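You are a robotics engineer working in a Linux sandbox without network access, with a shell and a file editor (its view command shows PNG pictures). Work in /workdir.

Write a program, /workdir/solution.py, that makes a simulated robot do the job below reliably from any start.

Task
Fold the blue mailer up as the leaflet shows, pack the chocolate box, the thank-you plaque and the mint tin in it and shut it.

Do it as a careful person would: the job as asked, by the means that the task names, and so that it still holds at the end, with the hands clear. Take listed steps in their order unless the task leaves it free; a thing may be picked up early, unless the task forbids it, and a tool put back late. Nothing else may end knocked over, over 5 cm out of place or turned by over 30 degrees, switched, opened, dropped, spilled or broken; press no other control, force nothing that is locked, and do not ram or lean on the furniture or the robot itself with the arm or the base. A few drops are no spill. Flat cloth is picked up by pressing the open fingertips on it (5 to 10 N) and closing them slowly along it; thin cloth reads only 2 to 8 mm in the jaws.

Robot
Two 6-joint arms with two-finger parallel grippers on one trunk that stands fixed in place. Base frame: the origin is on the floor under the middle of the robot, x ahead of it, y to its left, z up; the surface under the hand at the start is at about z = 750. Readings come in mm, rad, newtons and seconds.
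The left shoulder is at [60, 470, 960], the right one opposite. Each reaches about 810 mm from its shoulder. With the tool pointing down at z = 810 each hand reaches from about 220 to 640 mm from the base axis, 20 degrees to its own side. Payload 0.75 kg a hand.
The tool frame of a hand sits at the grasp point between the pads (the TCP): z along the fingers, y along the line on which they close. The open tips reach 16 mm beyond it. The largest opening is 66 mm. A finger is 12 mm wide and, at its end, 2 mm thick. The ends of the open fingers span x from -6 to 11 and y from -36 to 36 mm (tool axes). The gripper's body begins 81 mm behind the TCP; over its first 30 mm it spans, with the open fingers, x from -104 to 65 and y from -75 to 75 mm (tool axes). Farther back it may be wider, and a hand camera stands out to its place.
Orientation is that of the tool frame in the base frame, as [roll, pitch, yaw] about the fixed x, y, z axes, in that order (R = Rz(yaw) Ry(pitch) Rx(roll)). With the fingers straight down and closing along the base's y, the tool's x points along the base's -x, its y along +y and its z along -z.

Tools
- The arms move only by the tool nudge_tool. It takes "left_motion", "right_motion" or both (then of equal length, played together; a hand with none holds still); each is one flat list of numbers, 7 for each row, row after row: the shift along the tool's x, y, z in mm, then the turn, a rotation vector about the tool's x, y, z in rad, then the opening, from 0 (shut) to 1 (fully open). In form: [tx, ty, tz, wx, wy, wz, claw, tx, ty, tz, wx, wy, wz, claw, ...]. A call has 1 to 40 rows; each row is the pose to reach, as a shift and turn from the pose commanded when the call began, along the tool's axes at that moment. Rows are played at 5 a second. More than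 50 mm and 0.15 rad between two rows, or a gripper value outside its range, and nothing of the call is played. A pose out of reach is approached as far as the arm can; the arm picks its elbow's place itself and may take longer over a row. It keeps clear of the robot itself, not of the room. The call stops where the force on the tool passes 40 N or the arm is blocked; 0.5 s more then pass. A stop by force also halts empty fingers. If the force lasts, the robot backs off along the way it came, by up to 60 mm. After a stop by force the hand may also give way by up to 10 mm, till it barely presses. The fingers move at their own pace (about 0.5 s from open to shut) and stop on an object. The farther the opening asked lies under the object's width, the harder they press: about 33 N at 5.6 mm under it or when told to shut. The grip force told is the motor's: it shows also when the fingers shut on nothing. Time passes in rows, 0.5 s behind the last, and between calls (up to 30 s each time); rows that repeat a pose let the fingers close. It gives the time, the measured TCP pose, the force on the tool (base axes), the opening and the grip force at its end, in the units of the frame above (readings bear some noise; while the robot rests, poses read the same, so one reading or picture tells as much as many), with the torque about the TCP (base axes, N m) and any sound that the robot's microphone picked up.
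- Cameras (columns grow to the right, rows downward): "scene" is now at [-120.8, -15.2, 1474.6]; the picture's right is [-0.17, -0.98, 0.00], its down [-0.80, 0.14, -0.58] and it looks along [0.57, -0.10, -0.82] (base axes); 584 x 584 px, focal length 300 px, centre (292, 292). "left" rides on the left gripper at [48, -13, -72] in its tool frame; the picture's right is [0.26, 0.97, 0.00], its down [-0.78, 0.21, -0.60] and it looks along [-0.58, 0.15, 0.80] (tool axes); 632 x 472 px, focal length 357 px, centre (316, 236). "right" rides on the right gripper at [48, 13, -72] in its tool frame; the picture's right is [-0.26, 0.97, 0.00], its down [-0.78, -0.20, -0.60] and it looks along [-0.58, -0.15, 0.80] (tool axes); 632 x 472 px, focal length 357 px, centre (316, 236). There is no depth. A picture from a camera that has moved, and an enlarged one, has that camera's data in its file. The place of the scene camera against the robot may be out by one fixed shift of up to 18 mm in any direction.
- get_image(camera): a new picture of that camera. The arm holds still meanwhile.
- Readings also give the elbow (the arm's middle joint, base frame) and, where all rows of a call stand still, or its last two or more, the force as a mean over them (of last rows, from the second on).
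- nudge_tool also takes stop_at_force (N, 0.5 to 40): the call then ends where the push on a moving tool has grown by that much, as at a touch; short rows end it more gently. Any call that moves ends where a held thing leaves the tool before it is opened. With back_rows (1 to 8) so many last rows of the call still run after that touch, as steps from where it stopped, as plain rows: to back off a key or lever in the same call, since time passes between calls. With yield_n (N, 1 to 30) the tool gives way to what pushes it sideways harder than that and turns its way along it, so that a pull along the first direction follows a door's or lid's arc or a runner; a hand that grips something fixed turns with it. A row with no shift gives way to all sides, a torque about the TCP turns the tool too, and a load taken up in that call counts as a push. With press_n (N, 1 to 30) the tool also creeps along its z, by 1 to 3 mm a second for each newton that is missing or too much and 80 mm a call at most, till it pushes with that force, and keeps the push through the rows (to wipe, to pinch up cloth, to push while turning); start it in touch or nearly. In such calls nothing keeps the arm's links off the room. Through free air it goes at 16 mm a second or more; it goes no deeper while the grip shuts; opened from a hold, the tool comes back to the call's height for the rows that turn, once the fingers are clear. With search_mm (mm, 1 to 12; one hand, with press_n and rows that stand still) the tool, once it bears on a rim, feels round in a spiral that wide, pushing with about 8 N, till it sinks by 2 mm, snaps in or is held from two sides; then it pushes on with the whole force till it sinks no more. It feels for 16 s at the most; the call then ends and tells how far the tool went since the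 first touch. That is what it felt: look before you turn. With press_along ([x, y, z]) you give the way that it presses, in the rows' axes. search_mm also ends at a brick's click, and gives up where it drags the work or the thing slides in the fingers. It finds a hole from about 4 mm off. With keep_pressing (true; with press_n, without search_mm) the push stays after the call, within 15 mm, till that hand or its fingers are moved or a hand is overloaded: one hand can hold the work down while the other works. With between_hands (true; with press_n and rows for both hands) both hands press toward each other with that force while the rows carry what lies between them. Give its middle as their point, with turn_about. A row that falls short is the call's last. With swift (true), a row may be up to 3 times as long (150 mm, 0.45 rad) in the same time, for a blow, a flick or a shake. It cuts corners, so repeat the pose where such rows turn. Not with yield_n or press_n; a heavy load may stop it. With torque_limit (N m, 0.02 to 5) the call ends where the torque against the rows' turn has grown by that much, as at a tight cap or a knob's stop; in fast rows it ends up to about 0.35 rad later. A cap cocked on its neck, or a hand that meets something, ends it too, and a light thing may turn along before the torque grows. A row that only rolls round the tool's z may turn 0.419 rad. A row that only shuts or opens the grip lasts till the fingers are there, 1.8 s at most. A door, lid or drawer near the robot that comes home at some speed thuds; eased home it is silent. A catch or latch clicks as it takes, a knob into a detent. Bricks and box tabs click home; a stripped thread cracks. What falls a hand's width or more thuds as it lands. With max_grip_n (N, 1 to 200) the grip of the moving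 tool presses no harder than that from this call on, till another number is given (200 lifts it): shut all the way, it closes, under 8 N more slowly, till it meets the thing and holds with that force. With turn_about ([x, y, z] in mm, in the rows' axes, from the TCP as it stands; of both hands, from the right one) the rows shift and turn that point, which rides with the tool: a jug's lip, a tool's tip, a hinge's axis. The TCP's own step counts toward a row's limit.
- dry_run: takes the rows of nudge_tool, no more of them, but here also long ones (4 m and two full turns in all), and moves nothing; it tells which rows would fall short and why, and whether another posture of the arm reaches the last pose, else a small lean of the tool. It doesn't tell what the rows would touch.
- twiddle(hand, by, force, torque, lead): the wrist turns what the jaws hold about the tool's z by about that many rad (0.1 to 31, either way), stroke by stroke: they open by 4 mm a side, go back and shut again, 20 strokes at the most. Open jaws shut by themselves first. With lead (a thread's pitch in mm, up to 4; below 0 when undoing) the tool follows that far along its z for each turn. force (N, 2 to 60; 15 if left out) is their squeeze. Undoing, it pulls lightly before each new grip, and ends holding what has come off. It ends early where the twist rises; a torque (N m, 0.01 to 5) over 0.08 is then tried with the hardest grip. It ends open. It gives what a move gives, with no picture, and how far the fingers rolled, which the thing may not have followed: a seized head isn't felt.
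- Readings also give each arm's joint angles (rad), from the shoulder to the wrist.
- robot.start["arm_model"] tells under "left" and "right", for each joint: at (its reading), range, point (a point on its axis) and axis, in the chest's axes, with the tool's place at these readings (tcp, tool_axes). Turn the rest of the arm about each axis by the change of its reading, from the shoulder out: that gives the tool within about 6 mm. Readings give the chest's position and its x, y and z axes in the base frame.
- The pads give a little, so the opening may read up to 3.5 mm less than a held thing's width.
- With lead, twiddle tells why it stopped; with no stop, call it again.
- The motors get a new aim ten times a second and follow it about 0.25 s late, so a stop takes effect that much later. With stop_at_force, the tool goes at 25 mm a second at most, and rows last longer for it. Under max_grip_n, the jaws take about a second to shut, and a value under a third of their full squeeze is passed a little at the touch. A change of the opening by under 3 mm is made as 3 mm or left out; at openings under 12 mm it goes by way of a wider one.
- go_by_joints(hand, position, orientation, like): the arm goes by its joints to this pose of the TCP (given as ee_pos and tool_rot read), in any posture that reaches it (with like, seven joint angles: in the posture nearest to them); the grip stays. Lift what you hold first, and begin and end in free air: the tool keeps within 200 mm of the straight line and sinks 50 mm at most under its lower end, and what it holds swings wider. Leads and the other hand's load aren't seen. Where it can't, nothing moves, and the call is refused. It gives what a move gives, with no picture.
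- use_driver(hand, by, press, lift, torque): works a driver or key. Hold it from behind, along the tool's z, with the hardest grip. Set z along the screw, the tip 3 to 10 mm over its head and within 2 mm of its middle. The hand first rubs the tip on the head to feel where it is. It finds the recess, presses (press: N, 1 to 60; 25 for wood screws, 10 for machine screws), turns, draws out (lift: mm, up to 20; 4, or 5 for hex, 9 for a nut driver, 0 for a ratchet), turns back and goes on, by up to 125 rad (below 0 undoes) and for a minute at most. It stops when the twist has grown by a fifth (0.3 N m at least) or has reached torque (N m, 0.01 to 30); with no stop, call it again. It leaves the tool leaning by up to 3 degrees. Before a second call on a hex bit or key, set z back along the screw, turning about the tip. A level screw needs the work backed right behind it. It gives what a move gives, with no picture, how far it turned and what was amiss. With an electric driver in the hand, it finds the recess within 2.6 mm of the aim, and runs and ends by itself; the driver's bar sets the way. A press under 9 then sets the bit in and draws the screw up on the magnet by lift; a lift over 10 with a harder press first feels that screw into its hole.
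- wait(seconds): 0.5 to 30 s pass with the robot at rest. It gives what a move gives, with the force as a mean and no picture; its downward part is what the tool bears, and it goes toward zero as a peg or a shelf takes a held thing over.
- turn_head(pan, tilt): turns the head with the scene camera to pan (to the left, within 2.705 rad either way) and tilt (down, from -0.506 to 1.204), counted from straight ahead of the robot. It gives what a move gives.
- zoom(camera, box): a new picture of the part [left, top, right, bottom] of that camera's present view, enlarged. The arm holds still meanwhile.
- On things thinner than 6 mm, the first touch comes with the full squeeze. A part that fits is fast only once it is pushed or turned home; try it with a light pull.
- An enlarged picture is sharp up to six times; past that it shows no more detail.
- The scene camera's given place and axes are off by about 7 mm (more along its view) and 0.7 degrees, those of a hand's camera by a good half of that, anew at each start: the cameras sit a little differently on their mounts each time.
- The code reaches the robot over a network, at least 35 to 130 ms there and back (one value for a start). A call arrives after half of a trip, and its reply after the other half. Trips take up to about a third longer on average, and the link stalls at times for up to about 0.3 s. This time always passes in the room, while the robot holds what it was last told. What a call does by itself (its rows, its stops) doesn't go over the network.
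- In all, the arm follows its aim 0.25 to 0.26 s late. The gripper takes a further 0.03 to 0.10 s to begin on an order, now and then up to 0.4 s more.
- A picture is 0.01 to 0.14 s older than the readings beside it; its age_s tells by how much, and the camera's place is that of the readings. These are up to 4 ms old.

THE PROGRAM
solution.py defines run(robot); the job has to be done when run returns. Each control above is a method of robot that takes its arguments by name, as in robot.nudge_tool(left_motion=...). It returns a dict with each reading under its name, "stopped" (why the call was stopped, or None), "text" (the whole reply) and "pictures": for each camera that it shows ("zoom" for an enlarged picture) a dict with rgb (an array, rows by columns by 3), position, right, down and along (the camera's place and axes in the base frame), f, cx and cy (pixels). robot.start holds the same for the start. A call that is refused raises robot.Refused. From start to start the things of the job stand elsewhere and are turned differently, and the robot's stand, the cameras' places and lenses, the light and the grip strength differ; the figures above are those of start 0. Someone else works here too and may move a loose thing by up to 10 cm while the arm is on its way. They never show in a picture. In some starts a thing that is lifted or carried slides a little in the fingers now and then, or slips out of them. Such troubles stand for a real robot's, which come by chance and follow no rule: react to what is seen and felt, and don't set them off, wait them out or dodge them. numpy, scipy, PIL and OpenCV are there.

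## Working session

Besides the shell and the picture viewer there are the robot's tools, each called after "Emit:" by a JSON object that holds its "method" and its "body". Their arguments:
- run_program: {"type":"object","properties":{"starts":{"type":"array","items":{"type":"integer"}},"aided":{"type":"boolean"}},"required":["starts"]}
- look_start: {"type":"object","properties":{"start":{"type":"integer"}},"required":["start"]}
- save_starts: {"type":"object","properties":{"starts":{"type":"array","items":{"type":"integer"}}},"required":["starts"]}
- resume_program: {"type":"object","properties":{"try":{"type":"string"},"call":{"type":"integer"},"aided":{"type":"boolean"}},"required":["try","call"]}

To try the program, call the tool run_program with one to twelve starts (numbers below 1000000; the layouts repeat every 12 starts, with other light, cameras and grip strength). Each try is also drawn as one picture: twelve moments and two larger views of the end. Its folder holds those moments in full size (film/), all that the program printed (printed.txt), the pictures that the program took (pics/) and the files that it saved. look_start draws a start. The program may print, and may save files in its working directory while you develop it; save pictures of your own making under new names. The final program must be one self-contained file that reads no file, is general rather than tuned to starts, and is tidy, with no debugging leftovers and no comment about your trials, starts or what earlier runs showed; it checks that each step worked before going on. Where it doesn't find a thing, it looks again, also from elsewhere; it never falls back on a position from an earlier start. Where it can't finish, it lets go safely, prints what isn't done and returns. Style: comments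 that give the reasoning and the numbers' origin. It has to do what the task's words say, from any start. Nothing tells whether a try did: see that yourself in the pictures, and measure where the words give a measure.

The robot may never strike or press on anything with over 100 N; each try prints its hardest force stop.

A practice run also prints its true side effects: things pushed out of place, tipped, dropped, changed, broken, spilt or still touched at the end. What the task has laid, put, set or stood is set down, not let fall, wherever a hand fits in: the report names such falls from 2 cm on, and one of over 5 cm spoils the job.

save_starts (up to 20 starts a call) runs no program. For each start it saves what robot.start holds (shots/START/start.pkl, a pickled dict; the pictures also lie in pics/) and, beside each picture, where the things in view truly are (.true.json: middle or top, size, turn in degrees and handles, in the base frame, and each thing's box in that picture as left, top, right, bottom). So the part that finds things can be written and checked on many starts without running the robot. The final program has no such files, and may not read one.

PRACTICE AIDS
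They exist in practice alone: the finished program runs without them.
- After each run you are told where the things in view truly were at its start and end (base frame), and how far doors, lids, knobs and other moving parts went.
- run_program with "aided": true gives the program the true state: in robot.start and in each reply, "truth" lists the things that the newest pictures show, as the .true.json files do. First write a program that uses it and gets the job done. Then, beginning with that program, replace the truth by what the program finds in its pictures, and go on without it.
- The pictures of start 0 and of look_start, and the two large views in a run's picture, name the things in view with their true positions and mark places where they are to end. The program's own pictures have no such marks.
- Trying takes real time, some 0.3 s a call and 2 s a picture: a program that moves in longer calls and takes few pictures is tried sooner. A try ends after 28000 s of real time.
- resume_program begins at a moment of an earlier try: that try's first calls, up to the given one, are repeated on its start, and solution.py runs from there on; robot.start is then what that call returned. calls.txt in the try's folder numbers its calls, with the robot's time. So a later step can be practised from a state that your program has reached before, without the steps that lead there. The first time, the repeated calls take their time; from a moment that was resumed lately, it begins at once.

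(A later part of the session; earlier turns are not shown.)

```bash
cd /workdir && ls && wc -l dev/src/*.py && cat dev/src/p4.py
```

```text
dev
pics
runs
shots
solution.py
start0
  250 dev/src/p1.py
  400 dev/src/p2.py
  221 dev/src/p3.py
  760 dev/src/p4.py
 1631 total


# ---------------------------------------------------------------------------------- looking

HEAD_TILT = 0.93     # rad; takes in the whole table


def apart(first, second):
    """The distance and the turn between two poses on the table."""
    return np.hypot(first[0] - second[0], first[1] - second[1]), abs(wrap(first[2] - second[2]))


class Lookout:
    """Takes the pictures and keeps what they tell of the mailer."""

    def __init__(self, rig):
        self.rig, self.pan, self.whole = rig, None, None
        self.pose, self.angles = np.array([330.0, 0, 0]), dict.fromkeys(PANELS, 0.0)

    def face(self, pan):
        if pan != self.pan:
            self.rig.call('turn_head', pan=pan, tilt=HEAD_TILT)
            self.pan, self.whole = pan, self.picture('scene')

    def picture(self, camera, box=None):
        if box is None:
            view = View(self.rig.call('get_image', camera=camera)['pictures'][camera])
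        else:
            view = View(self.rig.call('zoom', camera=camera, box=box)['pictures']['zoom'])
        if camera == 'scene':
            view.eye, view.axes = self.rig.calibration.camera(camera, view)
            for arm in self.rig.arms:
                view.cover(arm.balls())
        return view

    def close_up(self, points, margin):
        """An enlarged scene picture of the points and margin mm round them."""
        pixels, full = self.whole.project(points), len(self.whole.blue)
        size = min(np.ptp(pixels, axis=0).max() + 2 * margin * self.whole.pixels_per_mm(points.mean(0)), full)
        corner = np.clip((pixels.min(0) + pixels.max(0) - size) / 2, 0, full - size)
        return self.picture('scene', np.r_[corner, corner + size].tolist())

    def survey(self, *outcomes):
        """Measures the mailer and makes its frame the rig's; gives the picture.

        Each outcome names folds that may have changed and the angles that they would have then.
        """
        guesses = [{**self.angles, **outcome} for outcome in (*outcomes, {})]
        changed = [name for name in PANELS if 'top' not in name and (
            any(name in outcome for outcome in outcomes) or name == 'lid' and self.angles['back wall'] > 45)]

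        def doubts(guess):     # an inner wall may be hidden, so it stays near its guess
            ends = {name: [g[name] for g in ([guess] if 'inner' in name else guesses)] for name in changed}
            return {name: (min(angles) - 15, max(angles) + 20) for name, angles in ends.items()}

        for pan, margin in ((0, 35), (0, 35), (0, 250), (0, 35), (0.3, 250), (0, 35), (-0.3, 250), (0, 35)):
            self.face(pan)
            corners = np.concatenate([PANELS[name].outline @ rot.T[:2] + origin for guess in guesses
                                      for name, (rot, origin) in panel_frames(self.pose, guess).items()])
            sighting = Sighting(self.close_up(corners, margin), self.pose)
            _, pose, angles = max((sighting.measure(self.pose, guess, doubts(guess)) for guess in guesses), key=lambda m: m[0])
            if min(sighting.agreement(pose, angles, 2.5 if self.rig.calibration.values.any() else 10)) > 0.65:
                framed, self.pose = margin < 100 and apart(pose, self.pose)[0] < 35, pose
                if framed:
                    self.angles, self.rig.frame = angles, placed(pose)
                    return sighting.view
        raise Trouble('the mailer cannot be made out')

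    def find(self, name, near=None):
        """The pose of a thing that lies flat on the table."""
        for pan in (0, 0.3, -0.3):
            self.face(pan)
            grey = table_colour(self.whole)
            if near is None:
                view = self.close_up(grid([230, 650], [-560, 560], [TABLE]), 0)
                outline = thing_outline(view, name, grey)
                if outline is None:
                    continue
                near = view.on_level(outline.mean(0, keepdims=True), TABLE + 15)[0]
            view = self.close_up(placed(near)[1][None], 170)
            outline, near = thing_outline(view, name, grey), None
            if outline is not None:
                pose, misfit = fit_thing(view, name, outline)
                if misfit < 4:
                    return pose
        raise Trouble(f'the {name} is not to be seen lying flat on the table')


# ---------------------------------------------------------------------------------- the job

HOME = (385, -20, 0)     # here both arms reach every fold, and the front wall is clear of the deck
WORLD = (0, 0, 0)
TRIES = 4
FULL_GRIP = 200

# Hand camera poses for the calibration: the TCP's x, y to the hand's own side and height over the
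# table; the tool's azimuth, tilt and roll. They turn every joint widely and all look at the blank.
VIEWPOINTS = ((460, 220, 110, 120, 60, -120), (490, 200, 120, 80, 60, -90), (320, 170, 190, 30, 50, -120),
              (310, 30, 180, 30, 50, 150), (440, 130, 100, 100, 20, -60), (490, 80, 140, 100, 0, -90),
              (340, 0, 170, 40, 0, 30), (390, 230, 150, 140, 60, 90), (380, 200, 110, 120, 60, 120),
              (350, 200, 100, 70, 40, 30))

Step = namedtuple('Step', 'name done do check', defaults=[None])


def arc(hinge, outward, angle, radius, push=0, lift=0, under=MID, **rest):
    """A goal on the underside of a panel that is turned up by angle from outward, radius from its crease.

    push is the force toward the crease, lift the one that turns the panel on.
    """
    cos, sin = np.cos(np.radians(angle)), np.sin(np.radians(angle))
    along, normal = cos * np.array(outward) + sin * UP, cos * UP - sin * np.array(outward)
    return Goal(np.r_[hinge, MID] + radius * along - under * normal, force=lift * normal - push * along, **rest)


def crease_force(angle, radius):
    """What it takes to fold a 190 mm crease: 0.26 N m a radian at first, under half of that once it yields."""
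    return 260 * np.radians(min(angle, 0.45 * angle + 6)) / radius


class Job:
    def __init__(self, robot):
        self.rig = Rig(robot)
        self.left, self.right = self.rig.arms
        self.lookout = Lookout(self.rig)
        self.holder = None       # the arm that holds the mailer down
        self.calibrated, self.cleared, self.packed = False, [], []
        self.pressed = 0         # how often the side that was rolled last has been pressed

    # -- the order of work

    def steps(self):
        """The leaflet's steps. Creased card springs back by about 70 degrees, so each fold is bent far over."""
        left, right = self.left, self.right

        def past(name, angle):
            return lambda: self.lookout.angles[name] > angle

        def look(*outcomes):
            return partial(self.lookout.survey, *outcomes)

        def ears(arm):
            return [Step(f'fold in the {name}', past(name, 70), partial(self.fold_ear, arm, end), look({name: 97}))
                    for end, name in ((-1, f'{arm.hand} front ear'), (1, f'{arm.hand} back ear'))]

        def side(arm):
            outer, top, inner = (f'{arm.hand} {part}' for part in ('outer wall', 'wall top', 'inner wall'))
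            lifted, sprung, rolled = ({outer: a, top: b, inner: c} for a, b, c in ((0, 5, 20), (45, 48, 20), (90, 90, 90)))
            return [Step(f'raise the {arm.hand} side', past(outer, 22), partial(self.raise_side, arm), look(sprung, lifted)),
                    Step(f'roll in the {arm.hand} side', past(outer, 80), partial(self.roll_side, arm), look(rolled, sprung)),
                    Step(f'click the {arm.hand} side home', lambda: self.pressed and 'click' in self.rig.heard,
                         partial(self.press_side, arm), look(rolled))]

        def wing(arm):
            name = f'{arm.hand} wing'
            return Step(f'fold in the {name}', past(name, 82), partial(self.fold_wing, arm), look({name: 97}))

        # Bent far over, a wall presses its ears back against the flat side walls.
        return [
            Step('calibrate', lambda: self.calibrated, self.calibrate),
            *[Step(f'move the {name} out of the way', lambda name=name: name in self.cleared, partial(self.clear, name))
              for name in THINGS],
            Step('lift the right wing', lambda: past('right wing', 9)() or past('back wall', 20)(),
                 self.lift_wing, look({'right wing': 18})),
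            Step('stand up the back wall', past('back wall', 75), self.fold_back_wall,
                 look({'back wall': 89, 'lid': -33, 'left back ear': -43, 'right back ear': -43})),
            Step('stand up the front wall', past('front wall', 75), self.fold_front_wall,
                 look({'front wall': 90, 'left front ear': -29, 'right front ear': -29})),
            *ears(left), *ears(right), *side(right), *side(left),
            Step('fold in the tuck flap', past('tuck flap', 45), self.fold_tuck, look({'tuck flap': 61})),
            wing(left), wing(right),
            *[Step(f'pack the {name}', lambda name=name: name in self.packed, partial(self.pack, name)) for name in THINGS],
            Step('lower the lid', lambda: self.lid_opening() < 104, self.lower_lid, look({'lid': -13}, {'lid': 15})),
            Step('shut the lid', lambda: self.lid_opening() < 7, self.shut_lid, self.inspect_lid)]

    def run(self):
        """Works through the steps; gives the names of those that are not done."""
        steps = self.steps()
        while steps and self.insist(steps[0]):
            steps.pop(0)
        for tidy in (self.let_go, *(partial(self.park, arm) for arm in self.rig.arms)):
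            self.attempt('clear the hands', tidy)
        return [step.name for step in steps]

    def insist(self, step):
        for _ in range(TRIES):
            if step.done():
                break
            self.attempt(step.name, step.do)
            if step.check:
                self.attempt(step.name, step.check)
        return step.done()

    def attempt(self, name, action):
        try:
            action()
        except Trouble as trouble:
            print(f'{name}: {trouble}')
            for arm in sorted(self.rig.arms, key=lambda arm: arm is self.holder):
                with suppress(Trouble):
                    arm.back_off()
            self.holder = None
        for arm in self.rig.arms:
            if arm is not self.holder:
                arm.free()

    def lid_opening(self):
        return 180 - self.lookout.angles['back wall'] - self.lookout.angles['lid']

    # -- postures

    def park(self, arm):
        """Lifts a hand to where it hides nothing from the scene camera."""
        frame, self.rig.frame, arm.finger = self.rig.frame, placed(WORLD), 0
        try:
            tip = arm.aim()[0]
            if tip[2] < 100:
                arm.go(Goal([*tip[:2], 100]))
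            arm.swing([300, 430 * arm.side, 235], DOWN, JAWS)
        finally:
            self.rig.frame = frame

    def aside(self, arm, rot, opening, flip=False):
        """Takes up a new posture beside the mailer, where the hand has room to turn."""
        spot, arm.finger = [-20, 200 * arm.side, 130], 0
        if arm.aim()[0][2] < 200:
            arm.go(Goal(spot))
        arm.swing(spot, rot, opening, flip)

    def hold_down(self, arm, v):
        """Pins the base to the table with two spread fingers, and measures the mailer as it then lies."""
        rot = tool(-90 * arm.side, 0, 180)
        if self.holder is arm and abs(arm.aim()[0][1] - v) < 15:
            return
        if self.holder is arm:
            arm.go(Goal(arm.aim()[0] + 15 * UP, rows=3))
        else:
            self.bring_home()
            self.aside(arm, rot, 20)
            arm.go(Goal([-25, v, 105]))
            self.look_again()
            arm.go(Goal([-8, v, 60], rot))     # narrow, and clear of the lid
        self.holder = arm
        self.press_down(arm, (0, v), 18, rot, 56)
        self.lookout.survey()

    def look_again(self):
        """Makes sure that the mailer was not moved while the hands were on their way."""
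        pose = self.lookout.pose
        self.lookout.survey()
        if max(apart(pose, self.lookout.pose)) > 6:
            raise Trouble('the mailer was moved meanwhile')

    def let_go(self):
        """Takes the holding hand out of the mailer."""
        arm, self.holder = self.holder, None
        if arm:
            tip = arm.aim()[0]
            arm.go(Goal(tip + 4 * UP, rows=2), Goal(tip + 10 * UP), Goal(tip + 16 * UP, opening=20, rows=2),
                   Goal([tip[0] - 10, tip[1], 60]), Goal([tip[0] - 25, tip[1], 100]), Goal([-20, 200 * arm.side, 130]))
            arm.free()

    @staticmethod
    def press_down(arm, spot, force, rot=None, opening=0):
        arm.go(Goal([*spot, 19], rot, opening))
        arm.learn(0.5)
        arm.bear(Goal([*spot, CARD], rows=3, force=-0.6 * force * UP),
                 *[Goal([*spot, CARD], rows=1, force=-share * force * UP) for share in (0.75, 0.88, 1)])

    # -- getting ready

    def calibrate(self):
        for arm in self.rig.arms:
            arm.hop(arm.q)
            self.park(arm)
        calibration, lookout = self.rig.calibration, self.lookout
        scene = lookout.survey()
        calibration.blank_at(lookout.pose)
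        calibration.add('scene', scene)
        calibration.solve()
        lookout.survey()
        for arm in self.rig.arms:
            if arm.hand in calibration.mounts:
                continue
            pose, s, shots, self.rig.frame = lookout.pose, arm.side, [], placed(WORLD)
            for x, y, z, azimuth, tilt, roll in VIEWPOINTS:
                rot = tool(-s * azimuth, tilt, -s * roll)
                arm.swing([x, s * y, z] + rot @ FINGERTIP, rot, JAWS)
                shots.append((lookout.picture(arm.hand), arm.joints()))
            self.park(arm)
            lookout.survey()
            if max(apart(pose, lookout.pose)) > 1.5:
                raise Trouble('the blank was moved meanwhile')
            for view, q in shots:
                calibration.add(arm.hand, view, q)
        if min(calibration.solve().values()) < 0.45:
            self.rig.calibration = Calibration()
            raise Trouble('the pictures do not agree with each other')
        lookout.pose, self.calibrated = calibration.poses[-1], True

    def bring_home(self):
        """Brings the mailer to where the arms reach it, and leaves it measured."""
        self.let_go()
        for _ in range(TRIES):
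            self.lookout.survey()
            pose, angles = self.lookout.pose, self.lookout.angles
            distance, turn = apart(pose, HOME)
            # The flat blank takes the longest reaches; later there is more slack, most for a turn to the left.
            if (distance < 8 and turn < 3) if angles['back wall'] < 20 else (distance < 16 and -4 < pose[2] < 9):
                return
            goal = (*HOME[:2], pose[2] - np.clip(pose[2], -40, 40))
< truncated lines 324-480 >
...  return Goal([0, s * v, z], rot, opening, rows, [0, -s * force[0], -force[1]])

    def raise_side(self, arm):
        """Pries up the inner wall, stands the whole side up from below, and bends it flat over the ears."""
        s, outward, at = arm.side, (0, arm.side, 0), partial(self.over_side, arm)

        def rot(tilt):
            return tool(-90 * s, tilt, -90 * s)

        self.hold_down(self.other(arm), -s * 52)
        self.aside(arm, rot(20), JAWS)
        arm.finger = s
        arm.swing([0, s * 260, 60], rot(20), JAWS)
        if self.lookout.angles[f'{arm.hand} inner wall'] < 15:
            self.pry(arm, (0, s * 176.7), outward, INNER_EDGE - 176.7, lambda angle: None, 50, 0.1)
            arm.go(arc((0, s * 176.7), outward, 46, 92, rows=2))
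        arm.go(Goal([0, s * 330, 60], rot(30)))
        arm.finger = -s
        arm.go(Goal([0, s * 266, 30], rot(44), 0, 4), Goal([0, s * 264, 7], rows=2))
        arm.learn(0.5)
        arm.go(Goal([0, s * 240, 6], rows=3), *[
            arc((0, s * HALF_WIDTH), outward, angle, np.interp(angle, [2, 12, 24, 40, 60, 90], [141, 136, 126, 112, 101, 98]),
                lift=0.8, rot=rot(np.interp(angle, [2, 12, 24, 90], [44, 58, 66, 62])), rows=2 if angle < 30 else 1)
            for angle in (6, 12, 18, 24, 32, 40, 50, 60, 70, 80, 88, 93)])
        arm.go(at(78, 101, 72, 0, (2, 0.5), 2), at(60, 97, 78, 0, (2, 1.5), 3), at(58, 88, 76, 0, (3, 12), 4))
        arm.bear(at(58, 81, 68, 0, (2, 13), 3), at(58, 80, 66, 0, (2, 15), 2), at(58, 78, 64, 0, (1, 15), 2))
        self.rig.wait(5)
        arm.go(at(62, 90, 66, 0, (0, 1), 3), at(110, 102, 62, rows=4), at(170, 102, 55, rows=3), at(215, 102, 52, rows=3))

    def roll_side(self, arm):
        """Rolls the inner wall down between the fingers, over the ears."""
        at = partial(self.over_side, arm)
        self.hold_down(self.other(arm), -arm.side * 52)
        if turn_between(arm.aim()[1], at(215, 102, 52).rot) > 0.3:
            self.aside(arm, at(215, 102, 52).rot, 0)
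        arm.finger, self.rig.heard, self.pressed = -arm.side, '', 0
        arm.go(at(215, 102, 52), at(165, 100, 52, 53), at(100, 98, 52, 53, (1, 0), 4), at(66, 96, 50, None, (2, 1), 3),
               at(52, 80, 30, None, (2, 2.5), 4), at(50, 62, 17, None, (1.5, 2.5), 3), at(56, 44, 8, None, (1.5, 2.5), 3),
               at(70, 29, 3, None, (1, 2), 3), at(69, 16, 0, 32, (0, 1), 3))
        self.pinch_side(arm)

    def pinch_side(self, arm):
        """Works the tabs into the slots. A hard pinch jams them on the base; under a light one they slide along."""
        at = partial(self.over_side, arm)
        arm.finger = arm.side
        arm.go(at(100, 22, 0, 18, (0, -2), 4))
        for _ in range(3):
            arm.go(at(100, 26, 0, 0, (0, -2), 5), at(100, 26, 0, 0, (0, -2), 3), max_grip_n=6)
            arm.go(at(100, 17, 0, 0, (0, 3), 5), at(100, 17, 0, 0, (0, 3), 5))
            if 'click' in self.rig.heard:
                break
        arm.finger = 0
        tip = arm.aim()[0]
        arm.go(Goal(tip, opening=33, rows=3), Goal(tip + 85 * UP), max_grip_n=FULL_GRIP)
        arm.finger = -arm.side
        arm.go(at(170, 110, 40), at(215, 110, 52))

    def press_side(self, arm):
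        """A push on the wall's top clicks the tabs home and squares the roll. If one has not, they are pinched anew."""
        at = partial(self.over_side, arm)
        self.hold_down(self.other(arm), -arm.side * 52)
        if self.pressed:
            arm.finger = 0
            arm.go(at(130, 110, 0, 33), at(94, 100, 0, 33), at(94, 25, 0, 33))
            self.pinch_side(arm)
        arm.finger = -arm.side
        arm.go(at(170, 110, 60), at(60, 105, 68), at(60, 92, 68))
        arm.bear(*[at(60, 81, 68, 0, (0, down), 4) for down in (8, 12, 16)])
        arm.go(at(60, 100, 68, rows=3), at(170, 110, 60), at(215, 110, 52))
        self.pressed += 1

    def lid_frame(self):
        """The lid's axes and the middle of its crease, in the mailer's frame."""
        rot, origin = panel_frames(WORLD, self.lookout.angles)['lid']
        return rot, origin + rot @ [LID_CREASE, 0, 0] - TABLE * UP

    def fold_tuck(self):
        """Pinches the tuck flap from the side and turns it about its crease."""
        arm = self.left
        self.hold_down(self.right, -52)
        lid, crease = self.lid_frame()

        def at(angle, v, opening, rows=None):
            tip = crease + lid @ ([TUCK_CREASE - LID_CREASE, v, 0] + ry(-angle) @ [34, 0, 0])
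            return Goal(tip, lid @ ry(-angle) @ tool(-90, 90, -90), opening, rows)

        arm.finger, start = 0, max(0, self.lookout.angles['tuck flap'])
        arm.swing(*at(start, 200, JAWS)[:3], flip=True)
        arm.go(at(start, 110, JAWS))
        arm.learn(0.5)
        arm.go(at(start, 66, JAWS), at(start, 66, 0, 5), max_grip_n=FULL_GRIP)
        arm.go(*[at(angle, 66, 0, 3) for angle in np.linspace(start, 112, 8)[1:]])     # the crease's limit is 114
        self.rig.wait(3)
        arm.go(*[at(angle, 66, 0, 3) for angle in (95, 80, 64)], at(64, 66, 33, 3), at(64, 190, 33))

    def fold_wing(self, arm):
        """Like an ear, with the lid for the wall."""
        s = arm.side
        self.hold_down(self.other(arm), -s * 52)
        lid, crease = self.lid_frame()

        def at(inside, v, opening, rows=None, force=(0, 0)):
            return Goal(crease + lid @ [60, s * v, inside], lid @ tool(-90 * s, 90, -90 * s), opening, rows,
                        lid @ [0, -s * force[1], force[0]])

        if arm.q[4] > 0:
            self.aside(arm, tool(-90 * s, 67), 0, flip=True)
        arm.finger = -s
        arm.swing(*at(-30, 195, 0)[:3], flip=True)
        arm.go(at(-30, 170, 0))
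        arm.learn(0.5)
        arm.go(at(-26, 125, 0), at(0, 127, 0, 3, (2, 0)), *[at(inside, v, opening, 2, force) for inside, v, opening, force in (
            (18, 122, 20, (2, 1)), (30, 108, 46, (1, 2)), (34, 90, 56, (0, 2.5)), (30, 74, 53, (0, 2.5)),
            (22, 62, 40, (0, 2)), (14, 58, 26, (0, 1)))])
        arm.go(at(4, 58, 4.6, 3), max_grip_n=FULL_GRIP)
        self.rig.wait(3)
        arm.go(at(30, 58, 53, 3), at(50, 70, JAWS, 2), at(56, 90, JAWS, 2), at(56, 190, JAWS), at(56, 230, JAWS))

    # -- the things

    def pick_up(self, name, pose):
        """Grips a thing by its long sides and lifts it a little. Gives the arm and the fingertips' height on it."""
        arm = self.left if pose[1] > 0 else self.right
        arm.finger, rot = 0, tool(0, 0, 180)
        for _ in range(TRIES):     # it may be moved while the hand is on its way
            # Of the two ways round, this one keeps the last joint off its limit, here and on to the box.
            easiest = np.degrees(np.arctan2(*(pose[:2] - shoulder(arm.hand)[:2])[::-1])) - 105 * arm.side
            pose = np.array([*pose[:2], easiest + wrap(pose[2] - easiest, 180)])
            self.rig.frame = placed(pose)
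            arm.swing([0, 0, 130], rot, JAWS)
            arm.go(Goal([0, 0, 80]))
            aimed, pose = pose, self.lookout.find(name, pose)
            pose[2] = aimed[2] + wrap(pose[2] - aimed[2], 180)
            if max(apart(pose, aimed)) < 10:
                break
        self.rig.frame = placed(pose)
        arm.go(Goal([0, 0, 28], rot))
        arm.learn()
        arm.go(Goal([0, 0, 8], rows=3))
        if arm.miss()[2] > 4:
            raise Trouble(f'a finger has landed on the {name}')
        arm.go(Goal([0, 0, 4], rows=1), Goal([0, 0, 4], opening=0, rows=6), max_grip_n=25)
        self.check_grip(arm, name)
        height = 4 + arm.miss()[2]
        arm.go(Goal([0, 0, 30], rows=3))
        return arm, height

    @staticmethod
    def check_grip(arm, name):
        if not -5 < arm.width() - THINGS[name][1] < 4:
            raise Trouble(f'the {name} is not in the fingers')

    def set_down(self, arm, name, spot):
        """Lowers the fingertips to the spot and opens them just enough."""
        arm.go(Goal(spot + 14 * UP))
        self.check_grip(arm, name)
        arm.learn()
        arm.go(Goal(spot, rows=3, force=-2 * UP))
        self.check_grip(arm, name)
        arm.way_back = []
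        arm.go(Goal(spot + UP, opening=THINGS[name][1] + 7, rows=3), Goal([*spot[:2], 100]), max_grip_n=FULL_GRIP)

    def clear(self, name):
        """Moves a thing to the table's side. Folding sweeps the hands low over 390 mm to either side of the mailer."""
        poses = {other: self.lookout.find(other) for other in THINGS}
        pose = poses.pop(name)
        if abs(pose[1] - HOME[1]) < 390 + THINGS[name][0] / 2:
            arm, height = self.pick_up(name, pose)
            y = 475 * arm.side
            x = min(range(300, 521, 10), key=lambda x: abs(x - pose[0]) + 20 * sum(
                max(0, 115 - np.hypot(x - other[0], y - other[1])) for other in poses.values()))
            self.rig.frame = placed((x, y, -90 * arm.side))
            arm.go(Goal([0, 0, 30], tool(0, 0, 180)))
            self.set_down(arm, name, height * UP)
            self.park(arm)
        self.cleared.append(name)

    def pack(self, name):
        """Stacks a thing in the middle of the box, where neither the tuck flap nor the wings come."""
        if self.holder or not self.packed:
            self.let_go()
            for arm in self.rig.arms:
                self.aside(arm, DOWN, JAWS)
                self.park(arm)
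        self.bring_home()
        arm, height = self.pick_up(name, self.lookout.find(name))
        s, floor = arm.side, CARD + sum(THINGS[other][2] for other in self.packed)
        v = 10 + 5 * s     # a little to the left, as the left arm has farther to reach
        # It travels low as far as it can, so that a slip is no fall.
        self.rig.frame = placed(self.lookout.pose)
        arm.go(Goal([-25, s * 200, 30], tool(-90 * s, 0, 180)))
        self.check_grip(arm, name)
        self.lookout.survey()
        arm.go(Goal([-25, s * 185, 30], tool(-90 * s, 0, 180)), Goal([-25, s * 180, 103]),
               Goal([-25, v + s * 20, 103]), Goal([2, v, 96]))
        self.check_grip(arm, name)
        self.set_down(arm, name, np.array([2, v, floor + height]))
        self.packed.append(name)
        arm.go(Goal([-25, v + s * 20, 105], opening=33), Goal([-25, s * 200, 110]))
        self.park(arm)

    # -- shutting

    def lower_lid(self):
        """Bends the lid forward, by a finger on the tuck flap, so that it rests about upright."""
        arm = self.right

        def on_tuck(opening, tuck, off=0, force=0, rows=3):
            normal = ry(opening - tuck) @ UP
            tip = [HALF_DEPTH, -50, 80] + ry(opening) @ [LID_CREASE - TUCK_CREASE, 0, 0] + ry(opening - tuck) @ [-40, 0, off]
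            return Goal(tip, tool(90, 60), 0, rows, -force * normal)

        self.bring_home()
        start = self.lid_opening()
        self.reach_over(on_tuck(start, self.lookout.angles['tuck flap'], 35, rows=None))
        # The lid springs back by 35 to 40 degrees.
        arm.go(*[on_tuck(opening, 64, MID, 1) for opening in np.linspace(start - 2, 66, 6)])
        self.rig.wait(2)
        arm.go(on_tuck(80, 62, 5), on_tuck(95, 62, 15), on_tuck(108, 62, 35))
        arm.go(Goal(arm.aim()[0] * [1, 0, 1] - [0, 190, 0]))

    def reach_over(self, goal):
        """Brings the right hand's front finger in from the side."""
        arm = self.right
        self.aside(arm, goal.rot, goal.opening)
        arm.finger = 1
        arm.swing([goal.tip[0], -170, goal.tip[2]], goal.rot, goal.opening)
        arm.go(goal)
        arm.learn(0.7)

    def shut_lid(self):
        """Tucks the lid in, and holds it down till its creases have set."""
        arm = self.right
        self.bring_home()
        if self.lid_opening() > 20:
            self.tuck_lid()
        else:
            self.reach_over(Goal([-30, 0, 135], tool(90, 25), 0))
        arm.go(Goal([-25, arm.aim()[0][1], 80], tool(90, 25), 0, 5, -7 * UP))
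        self.rig.wait(10)
        # Straight up first, so that a lid which springs open does not take the box along.
        tip = arm.aim()[0]
        arm.go(Goal([*tip[:2], 110], rows=4), Goal([*tip[:2], 210]), Goal([0, -200, 190]))

    def tuck_lid(self):
        """The rear finger brings the lid down while the front one curls the tuck flap in behind the front wall.

        That would push the box away, so the left hand stands behind it.
        """
        left, right, v = self.left, self.right, 30

        def backstop(u, v, force=0, rows=None, z=40):
            return Goal([u, v, z], tool(max(-114, -111 - self.lookout.pose[2]), 67), 0, rows, (-force, 0, 0))

        def astride(u, z, lean, opening, push=0, down=0, tilt=25, rows=6):
            return Goal([u, v, z + 2], ry(lean) @ tool(90, tilt), opening, rows, (push, 0, -down))

        self.aside(left, tool(-90, 67), 0, flip=True)
        left.swing(*backstop(80, 170, z=60)[:3], flip=True)
        self.reach_over(astride(68, 222, 0, 10, tilt=45, rows=None))
        right.go(astride(18, 200, -4, 33, 0, 0.6, 40), astride(-21, 177, 4, 59, -0.3, 1, 30))
        left.go(backstop(80, 130), backstop(72, 34))
        left.learn()
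        left.go(backstop(60, 34, 0, 3))
        # The flap's edge clears the front wall only if it is bent by over 105 degrees while the lid is still
        # 36 degrees open. This way was fitted to a spring model of both creases, to do that in spite of 7 mm of error.
        way = ((-58, 150, 5, 61, -0.6, 1.8), (-45, 126, -5, 63, 2, 2.4), (-31, 115, -20, 51, 4.4, 3.7),
               (-37, 97, -22, 39, 3.5, 5.9), (-48, 95, -8, 37, 1.7, 4.9))
        self.rig.move({right: [astride(*place) for place in way],
                       left: [backstop(60, 34, force, 6) for force in (0, 0.7, 3.4, 3.1, 0.9)]}, max_grip_n=15)
        right.finger = -1
        self.rig.move({right: [astride(-11, 84, 5, 30, 0, 5, rows=4), astride(-14, 78, 5, 20, 0, 6, rows=3)],
                       left: [backstop(60, 34, 0, 3)]}, max_grip_n=FULL_GRIP)
        left.go(backstop(73, 40), backstop(85, 170), backstop(85, 190, z=110))
        left.free()

    def inspect_lid(self):
        """From the scene camera a half-open lid has the outline of a shut one, so a hand looks from the side."""
        arm, lookout = self.right, self.lookout
        self.aside(arm, tool(90, 40), JAWS)
        self.rig.wait(5)     # a lid that will not stay shut has risen by now
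        lookout.survey({'lid': 91, 'tuck flap': 88}, {'lid': 45, 'tuck flap': 55})
        arm.go(Goal([-20, -200, 130], tool(90, 40)))
        view = lookout.picture(arm.hand)
        view.eye, view.axes = self.rig.calibration.camera(arm.hand, view, arm.joints())
        states = [{**lookout.angles, 'back wall': 90, 'lid': 90 - opening, 'tuck flap': tuck}
                  for opening in range(0, 110, 2) for tuck in (50, 70, 90)]
        lookout.angles = max(states, key=partial(Sighting(view, lookout.pose).score, lookout.pose))


def run(robot):
    undone = Job(robot).run()
    print(f'Not done: {", ".join(undone)}.' if undone else 'The mailer is folded, packed and shut.')
```

```bash
cd /workdir && cat dev/dry2.py && cat dev/tail.py && cat dev/build.py
```

```text
"""offline run of the whole job with a perfect robot: python3 dev/dry2.py [dx dy dyaw]; checks reach, row limits, clearances"""
exec(open('/workdir/dev/L.py').read())
from scipy.spatial import ConvexHull, cKDTree
def surf(V,step=8):
    V=np.array(V,float); out=[]
    for a,b,c in V[ConvexHull(V).simplices]:
        n=int(max(np.linalg.norm(a-b),np.linalg.norm(a-c),np.linalg.norm(b-c))/step)+1
        i,j=np.meshgrid(range(n+1),range(n+1)); k=i+j<=n
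        out.append(a+np.outer(i[k],b-a)/n+np.outer(j[k],c-a)/n)
    P=np.concatenate(out); return P[np.unique(np.round(P/(step*0.7)),axis=0,return_index=True)[1]]
FING=surf(np.r_[grid((-1.4,8.6),(0,2),(15.4,)),grid((-21,21.5),(4,23.5),(-33,)),grid((-27,27),(5.7,25.5),(-50,)),grid((-19,19),(5,26),(-72,))])
FIX=np.r_[surf(grid((-19,19),(-75,75),(-72,-97))),surf(grid((-32,32),(-36,36),(-97,-215))),surf(grid((-108,-65),(-22,22),(-135,-93))),surf(grid((-65,-30),(-14,14),(-135,-105)))]
CAM=surf(grid((41,59),(-9,9),(-91,-73)))
def cloud(h,P,R,w): return np.r_[FIX,CAM+[0,-13*SIDE[h],0],FING+[0,w/2,0],(FING+[0,w/2,0])*[1,-1,1]]@R.T+P
def dry(k,off,verbose=False):
    start=pickle.load(open(f'/workdir/shots/{k}/start.pkl','rb'))
    t=json.load(open(glob.glob(f'/workdir/shots/{k}/pics/*scene.true.json')[0])); t=t if isinstance(t,list) else t.get('things',t)
    W={x['name']:np.array([*x['centre'][:2],x['yaw']+(90 if 'mailer' in x['name'] else 0)],float) for x in t if 'now' not in x and 'centre' in x}
    rep={}; cur={'step':'','swing':False}
    def note(key,val,low=True):
        d=rep.setdefault(cur['step'],{}); d[key]=(min if low else max)(d.get(key,val),val)
    class Fake:
        class Refused(Exception): pass
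        def __init__(s):
            s.r=dict(start,text='heard: click',stopped=None); s.start=dict(s.r); s.calls=s.rows=s.pics=0
            s.q={h:qread(start,h) for h in HANDS}; s.cmd={h:forward(h,s.q[h]) for h in HANDS}; s.w={h:66 for h in HANDS}; s.hold={h:0 for h in HANDS}
        def set(s,h,P,R,near=None):
            s.cmd[h]=(P,R); q=inverse(h,P,R,s.q[h] if near is None else near)
            note('dq',np.degrees(np.abs(q-s.q[h]).max()) if near is None else 0,False); s.q[h]=q
            note('span',np.linalg.norm(P-R[:,2]*WRIST_TO_TCP-shoulder(h)),False); note('limit',np.degrees(np.minimum(q-JOINT_MIN,JOINT_MAX-q).min()))
            P,R=forward(h,q+SAG); s.r[h+'_ee_pos']=P; s.r[h+'_tool_rot']=Rotation.from_matrix(R).as_euler('xyz'); s.r[h+'_joint angles']=np.insert(q*JOINT_SIGN[h],2,0)
            s.r[h+'_width']=max(s.w[h],s.hold[h])
            if verbose:
                C=cloud(h,P,R,s.r[h+'_width']); o=OTHER[h]
                note('hands',cKDTree(C).query(cloud(o,*forward(o,s.q[o]),s.w[o])[::3])[0].min())
                note('deck',np.hypot(np.maximum(C[:,0]-DECK_X,0),np.maximum(C[:,2]-DECK_Z,0)).min()); note('ymax',np.abs(C[:,1]).max(),False)
                if cur['swing']:
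                    d=[np.hypot(np.maximum(PANELS[n].outside((C-o)@r),0),((C-o)@r)[:,2]).min() for n,(r,o) in panel_frames(W['blue mailer'],job.lookout.angles).items()]
                    note('swing',min(min(d),C[:,2].min()-TABLE-(17 if 0 else 0)))
        def nudge_tool(s,**k):
            s.calls+=1; c0=dict(s.cmd); M={h:np.reshape(k[h+'_motion'],(-1,7)) for h in HANDS if h+'_motion' in k}
            for i in range(len(list(M.values())[0])):
                s.rows+=1
                for h in M:
                    r=M[h][i]; P,R=c0[h][0]+c0[h][1]@r[:3],c0[h][1]@rotmat(r[3:6])
                    assert np.linalg.norm(P-s.cmd[h][0])<50 and turn_between(R,s.cmd[h][1])<0.15 and 0<=r[6]<=1
                    s.w[h]=66*r[6]; s.set(h,P,R)
            return dict(s.r)
        def go_by_joints(s,hand,position,orientation,like):
            s.calls+=1; s.set(hand,np.array(position),Rotation.from_euler('xyz',orientation).as_matrix(),np.delete(like,2)*JOINT_SIGN[hand]); return dict(s.r)
        def wait(s,seconds): s.rows+=5*seconds; return dict(s.r)
    f=Fake()
    class L2(Lookout):
        def survey(s,*outs):
            f.pics+=1; s.pose=W['blue mailer']; s.rig.frame=placed(s.pose)
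            if outs: s.angles={**s.angles,**outs[0]}
            if outs and 'back wall' in outs[0]: W['blue mailer']=np.array(HOME)+off
            if outs and 'left front ear' in outs[0] and 'front wall' in outs[0] or outs and outs[0].get('right wing',0)>50: W['blue mailer']=np.array(HOME)+[[70,-70,20],[70,70,-20],[-70,70,20],[-70,-70,-20]][k%4]
        def find(s,name,near=None): f.pics+=2; return W[name].copy()
        def picture(s,*a): f.pics+=1
    class C2(Calibration):
        def add(s,name,*a): s.mounts[name]=1
        def solve(s): return {'a':1}
    class J2(Job):
        def insist(s,step): cur['step']=step.name; return super().insist(step)
        def drag(s,way,spot): super().drag(way,spot); W['blue mailer']=np.array(HOME)+off*[.5,.5,.33 if off[2]>0 else .75]
        def tow(s,way): super().tow(way); W['blue mailer']=np.array(HOME)+off
        def pick_up(s,name,pose):
            h='left' if pose[1]>0 else 'right'; f.hold[h]=THINGS[name][1]; return super().pick_up(name,pose)
        def set_down(s,arm,name,spot):
            super().set_down(arm,name,spot); f.hold[arm.hand]=0; r,o=s.rig.frame; W[name]=np.array([o[0],o[1],np.degrees(np.arctan2(r[1,0],r[0,0]))])
    sw=Arm.swing
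    def swing(s,*a,**k):
        cur['swing']=True
        try: sw(s,*a,**k)
        finally: cur['swing']=False
    Arm.swing=swing
    job=J2(f); job.lookout=L2(job.rig); job.rig.calibration=C2()
    und=job.run(); Arm.swing=sw
    print(k,off,'undone',und[:1],f.calls,'calls',f.rows,'rows',f.pics,'pics')
    if verbose:
        for n,d in rep.items(): print(f'{n[:34]:34}',' '.join(f'{a} {b:.0f}' for a,b in d.items()))
if __name__=='__main__':
    if len(sys.argv)>1: dry(int(sys.argv[1]),np.array([float(x) for x in sys.argv[2:5]]),True)
    else:
        for k in range(12): a=np.radians(k*60+k//6*30); dry(k,np.array([15.8*np.cos(a),15.8*np.sin(a),8.9 if k<6 else -3.9]).round(1))


# ======================= development only
import pickle, time, traceback
np.set_printoptions(suppress=True, linewidth=220)
DEV = dict(n=0, log=[], lines=[], truth=[], true={}, gauge=None, job=None)
NM = lambda n: n[12:].replace('lid wing', 'wing')
SH = lambda n: ''.join(w[0] for w in n.split()) if n != 'lid' else 'lid'
def say(*a):
    line = f"{DEV['n']} " + ' '.join(str(x) for x in a); DEV['lines'].append(line)
    if OPT.get('loud'): print(line)
_call = Rig.call
def call(self, control, **a):
    r = _call(self, control, **a); DEV['n'] += 1
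    if r.get('truth') and control in ('zoom', 'get_image'):
        DEV['truth'] = r['truth']; DEV['true'].update({NM(t['name']): t['now'] for t in r['truth'] if 'now' in t})
    extra = [l for l in r['text'].split('\n') if l.startswith('heard')] + [f'{k} {r[k]}' for k in r if 'reach' in k]
    if extra or r.get('stopped'): say('   ', *extra, (r.get('stopped') or '')[:70])
    DEV['log'].append(dict(n=DEV['n'], kind=control, r={k: v for k, v in r.items() if k not in ('text', 'pictures')}, frame=self.frame,
                           pics={k: dict(p, rgb=cv2.imencode('.png', p['rgb'])[1]) for k, p in r.get('pictures', {}).items() if control in ('zoom', 'get_image') and not DEV.get('peeking')},
                           arms={a.hand: (a.q, a.opening, a.finger, a.force) for a in getattr(self, 'arms', [])},
                           servo={a.hand: (a.trail, a.bias, getattr(a, 'told', None)) for a in getattr(self, 'arms', [])}))
    return r
Rig.call = call
_command = Arm.command
def command(self, *a):
    self.told = _command(self, *a); return self.told
Arm.command = command
def true_pose():
    M = {'left outer wall': (0, 98.1), 'right outer wall': (0, -98.1), 'front wall': (-56.5, 0), 'back wall': (56.5, 0)}; A = []; B = []; yaws = []
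    for t in DEV['truth']:
        k = t['name'][12:]
        if k in M: A.append(M[k]); B.append(t['pivot'][:2])
        if t['name'] == 'blue mailer': A.append((0, 0)); B.append(t['centre'][:2]); yaws.append(t['yaw'] + 90.)
    if not A or not yaws: return None
    A = np.array(A, float); B = np.array(B, float); a = A - A.mean(0); b = B - B.mean(0)
    if len(A) > 2: yaws.append(np.degrees(np.arctan2((a[:, 0] * b[:, 1] - a[:, 1] * b[:, 0]).sum(), (a * b).sum())))
    yaw = yaws[-1] + wrap(yaws[0] - yaws[-1], 180) / 2
    return np.r_[B.mean(0) - rz(yaw)[:2, :2] @ A.mean(0), yaw]
def gauged(p):
    if DEV['gauge'] is None: return p
    est, tru = DEV['gauge']; return np.r_[est[:2] + rz(est[2] - tru[2])[:2, :2] @ (p[:2] - tru[:2]), p[2] + est[2] - tru[2]]
_survey = Lookout.survey
def survey(self, *outs):
    before = (self.pose.copy(), dict(self.angles)); n0 = DEV['n']; t0 = time.process_time(); view = None
    try: view = _survey(self, *outs)
    except Trouble:
        say('SURVEY FAILED')
        if not OPT.get('truth'): raise
    finally:
        tp = true_pose()
        DEV['log'].append(dict(n=DEV['n'], n0=n0, kind='survey', before=before, outs=outs, pose=self.pose.copy(), angles=dict(self.angles), tp=None if tp is None else gauged(tp),
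                               ta=dict(DEV['true']), values=self.rig.calibration.values, balls=[b for a in self.rig.arms for b in a.balls()]))
    fresh = {NM(t['name']): t['now'] for t in DEV['truth'] if 'now' in t}; DEV['log'][-1]['fresh'] = fresh
    names = [n for n in PANELS if any(n in o for o in outs) or abs(self.angles[n] - fresh.get(n, self.angles[n])) > 7 and n in ('lid', 'back wall', 'front wall', 'tuck flap') or n == 'lid' and outs and self.angles['back wall'] > 45]
    say('  at', self.pose.round(1), '' if tp is None else f'err {(self.pose - gauged(tp)).round(1)}', *[f"{SH(n)}={self.angles[n]:.0f}" + (f"/{fresh[n]:.0f}" if n in fresh else '') for n in names],
        f"{DEV['n'] - n0} looks" if DEV['n'] - n0 > 1 else '')
    if OPT.get('truth') and tp is not None and DEV['gauge'] is not None:
        if max(apart(self.pose, gauged(tp))) > 4: self.pose = gauged(tp)
        self.angles = {**self.angles, **fresh}; self.rig.frame = placed(self.pose)
    return view
Lookout.survey = survey
_find = Lookout.find
def find(self, name, *a, **k):
    p = _find(self, name, *a, **k)
    for t in DEV['truth']:
        if t['name'] == name:
            e = p[:3] - gauged(np.array([*t['centre'][:2], t['yaw']], float)); e[2] = wrap(e[2], 180)
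            if np.abs(e).max() > 3: say('  find', name, p.round(), 'err', e.round(1))
    return p
Lookout.find = find
_solve = Calibration.solve
def solve(self):
    r = _solve(self); tp = true_pose()
    if tp is not None: DEV['gauge'] = self.poses[-1].copy(), tp
    say('  cal', {k: round(float(v), 2) for k, v in r.items()}, self.values[:6].round(1), self.values[15:21].round(1), '' if tp is None else (self.poses[-1] - tp).round(1)); return r
Calibration.solve = solve
def snapshot(job):
    return pickle.dumps(dict(n=DEV['n'], true=DEV['true'], gauge=DEV['gauge'], frame=job.rig.frame, values=job.rig.calibration.values, mounts=job.rig.calibration.mounts,
        arms=[{k: v for k, v in a.__dict__.items() if k != 'rig'} for a in job.rig.arms], look={k: v for k, v in job.lookout.__dict__.items() if k not in ('rig', 'whole', 'pan')},
        holder=job.holder and job.holder.hand, heard=job.rig.heard, job={k: v for k, v in job.__dict__.items() if k not in ('rig', 'left', 'right', 'lookout', 'holder')}))
def restore(job, blob):
    s = pickle.loads(blob); DEV.update(n=s['n'], true=s['true'], gauge=s['gauge']); job.rig.frame = s['frame']; job.rig.calibration.values = s['values']; job.rig.calibration.mounts = s['mounts']
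    for a, d in zip(job.rig.arms, s['arms']): a.__dict__.update(d)
    job.lookout.__dict__.update(s['look']); job.__dict__.update(s['job']); job.holder = s['holder'] and getattr(job, s['holder']); job.rig.heard = s.get('heard', 'click'); job.pressed = s['job'].get('pressed', 1)
class Enough(Exception): pass
_attempt = Job.attempt
def attempt(self, name, action):
    if getattr(action, 'func', None) != self.lookout.survey and name != 'clear the hands' and action != self.inspect_lid:
        DEV['log'].append(dict(n=DEV['n'], kind='state', step=name, state=snapshot(self)))
        if OPT.get('until') and OPT['until'] in name: raise Enough
        say(name.upper(), f"t={self.rig.reply['time_s']:.0f}")
    def logged():
        try: action()
        except Trouble as t: say('  TROUBLE', str(t)[:90], [(f.name, f.lineno) for f in traceback.extract_tb(t.__traceback__)][1:3]); raise
    _attempt(self, name, logged)
Job.attempt = attempt
_inspect = Job.inspect_lid
def inspect_lid(self):
    _inspect(self); say('  side view', self.lid_opening(), self.lookout.angles['tuck flap'], 'true', *[f'{SH(n)}={v:.0f}' for n, v in DEV['true'].items()])
Job.inspect_lid = inspect_lid
def peek(tag='', cam='scene'):
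    """truth of the moment, for practice"""
    job = DEV['job']; old = dict(DEV['true']); DEV['peeking'] = 1; job.rig.call('get_image', camera=cam); DEV['peeking'] = 0; tp = true_pose()
    say('   ', tag, '' if tp is None else gauged(tp).round(1), *[f'{SH(n)}={v:.0f}' for n, v in DEV['true'].items() if abs(v - old.get(n, 0)) > 1.5],
        *[f"{a.hand[0]}{(a.aim()[0] + a.miss()).round(1)} miss{a.miss().round(1)} w{a.width()}" for a in job.rig.arms if abs(a.aim()[0][1]) < 280 and a.aim()[0][2] < 220])
if OPT.get('peek'):
    _play = Rig.play
    def play(self, plans, **o):
        _play(self, plans, **o)
        if min(a.aim()[0][2] for a in plans) < 200: peek()
    Rig.play = play
_run = run
_init = Job.__init__
def init(self, robot):
    _init(self, robot); DEV['job'] = self
    if STATE: restore(self, STATE)
Job.__init__ = init
def run(robot):
    try: _run(robot)
    except Enough: pass
    except Exception as e:
        print('ERROR', repr(e)[:200], [(f.name, f.lineno) for f in traceback.extract_tb(e.__traceback__)][-5:])
    finally:
        pickle.dump(DEV['log'], open('log.pkl', 'wb')); open('dev.txt', 'w').write('\n'.join(DEV['lines']) + '\n')
"""python3 dev/build.py final | [key=value ...] [from=run[/start]:call]  (opts: loud truth peek until extra)"""
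import sys,glob,pickle
src=''.join(open(f).read() for f in sorted(glob.glob('/workdir/dev/src/p*.py')))
if sys.argv[1:]!=['final']:
    opt=dict((a.split('=')+[1])[:2] for a in sys.argv[1:]); state=None
    if 'from' in opt:
        r,n=opt['from'].split(':'); d=glob.glob(f'/workdir/runs/{int(r):03d}_*')[0]
        S=[e for e in pickle.load(open(d+'/log.pkl','rb')) if e['kind']=='state' and (e['n']==int(n) if n.isdigit() else n in e['step'])]
        state=S[0]['state']; print(d,S[0]['n'],S[0]['step'])
    src+=f'\nOPT={opt!r}\nSTATE={state!r}\n'+open('/workdir/dev/tail.py').read()+(open(opt['extra']).read() if 'extra' in opt else '')
open('/workdir/solution.py','w').write(src); compile(src,'s','exec')
```

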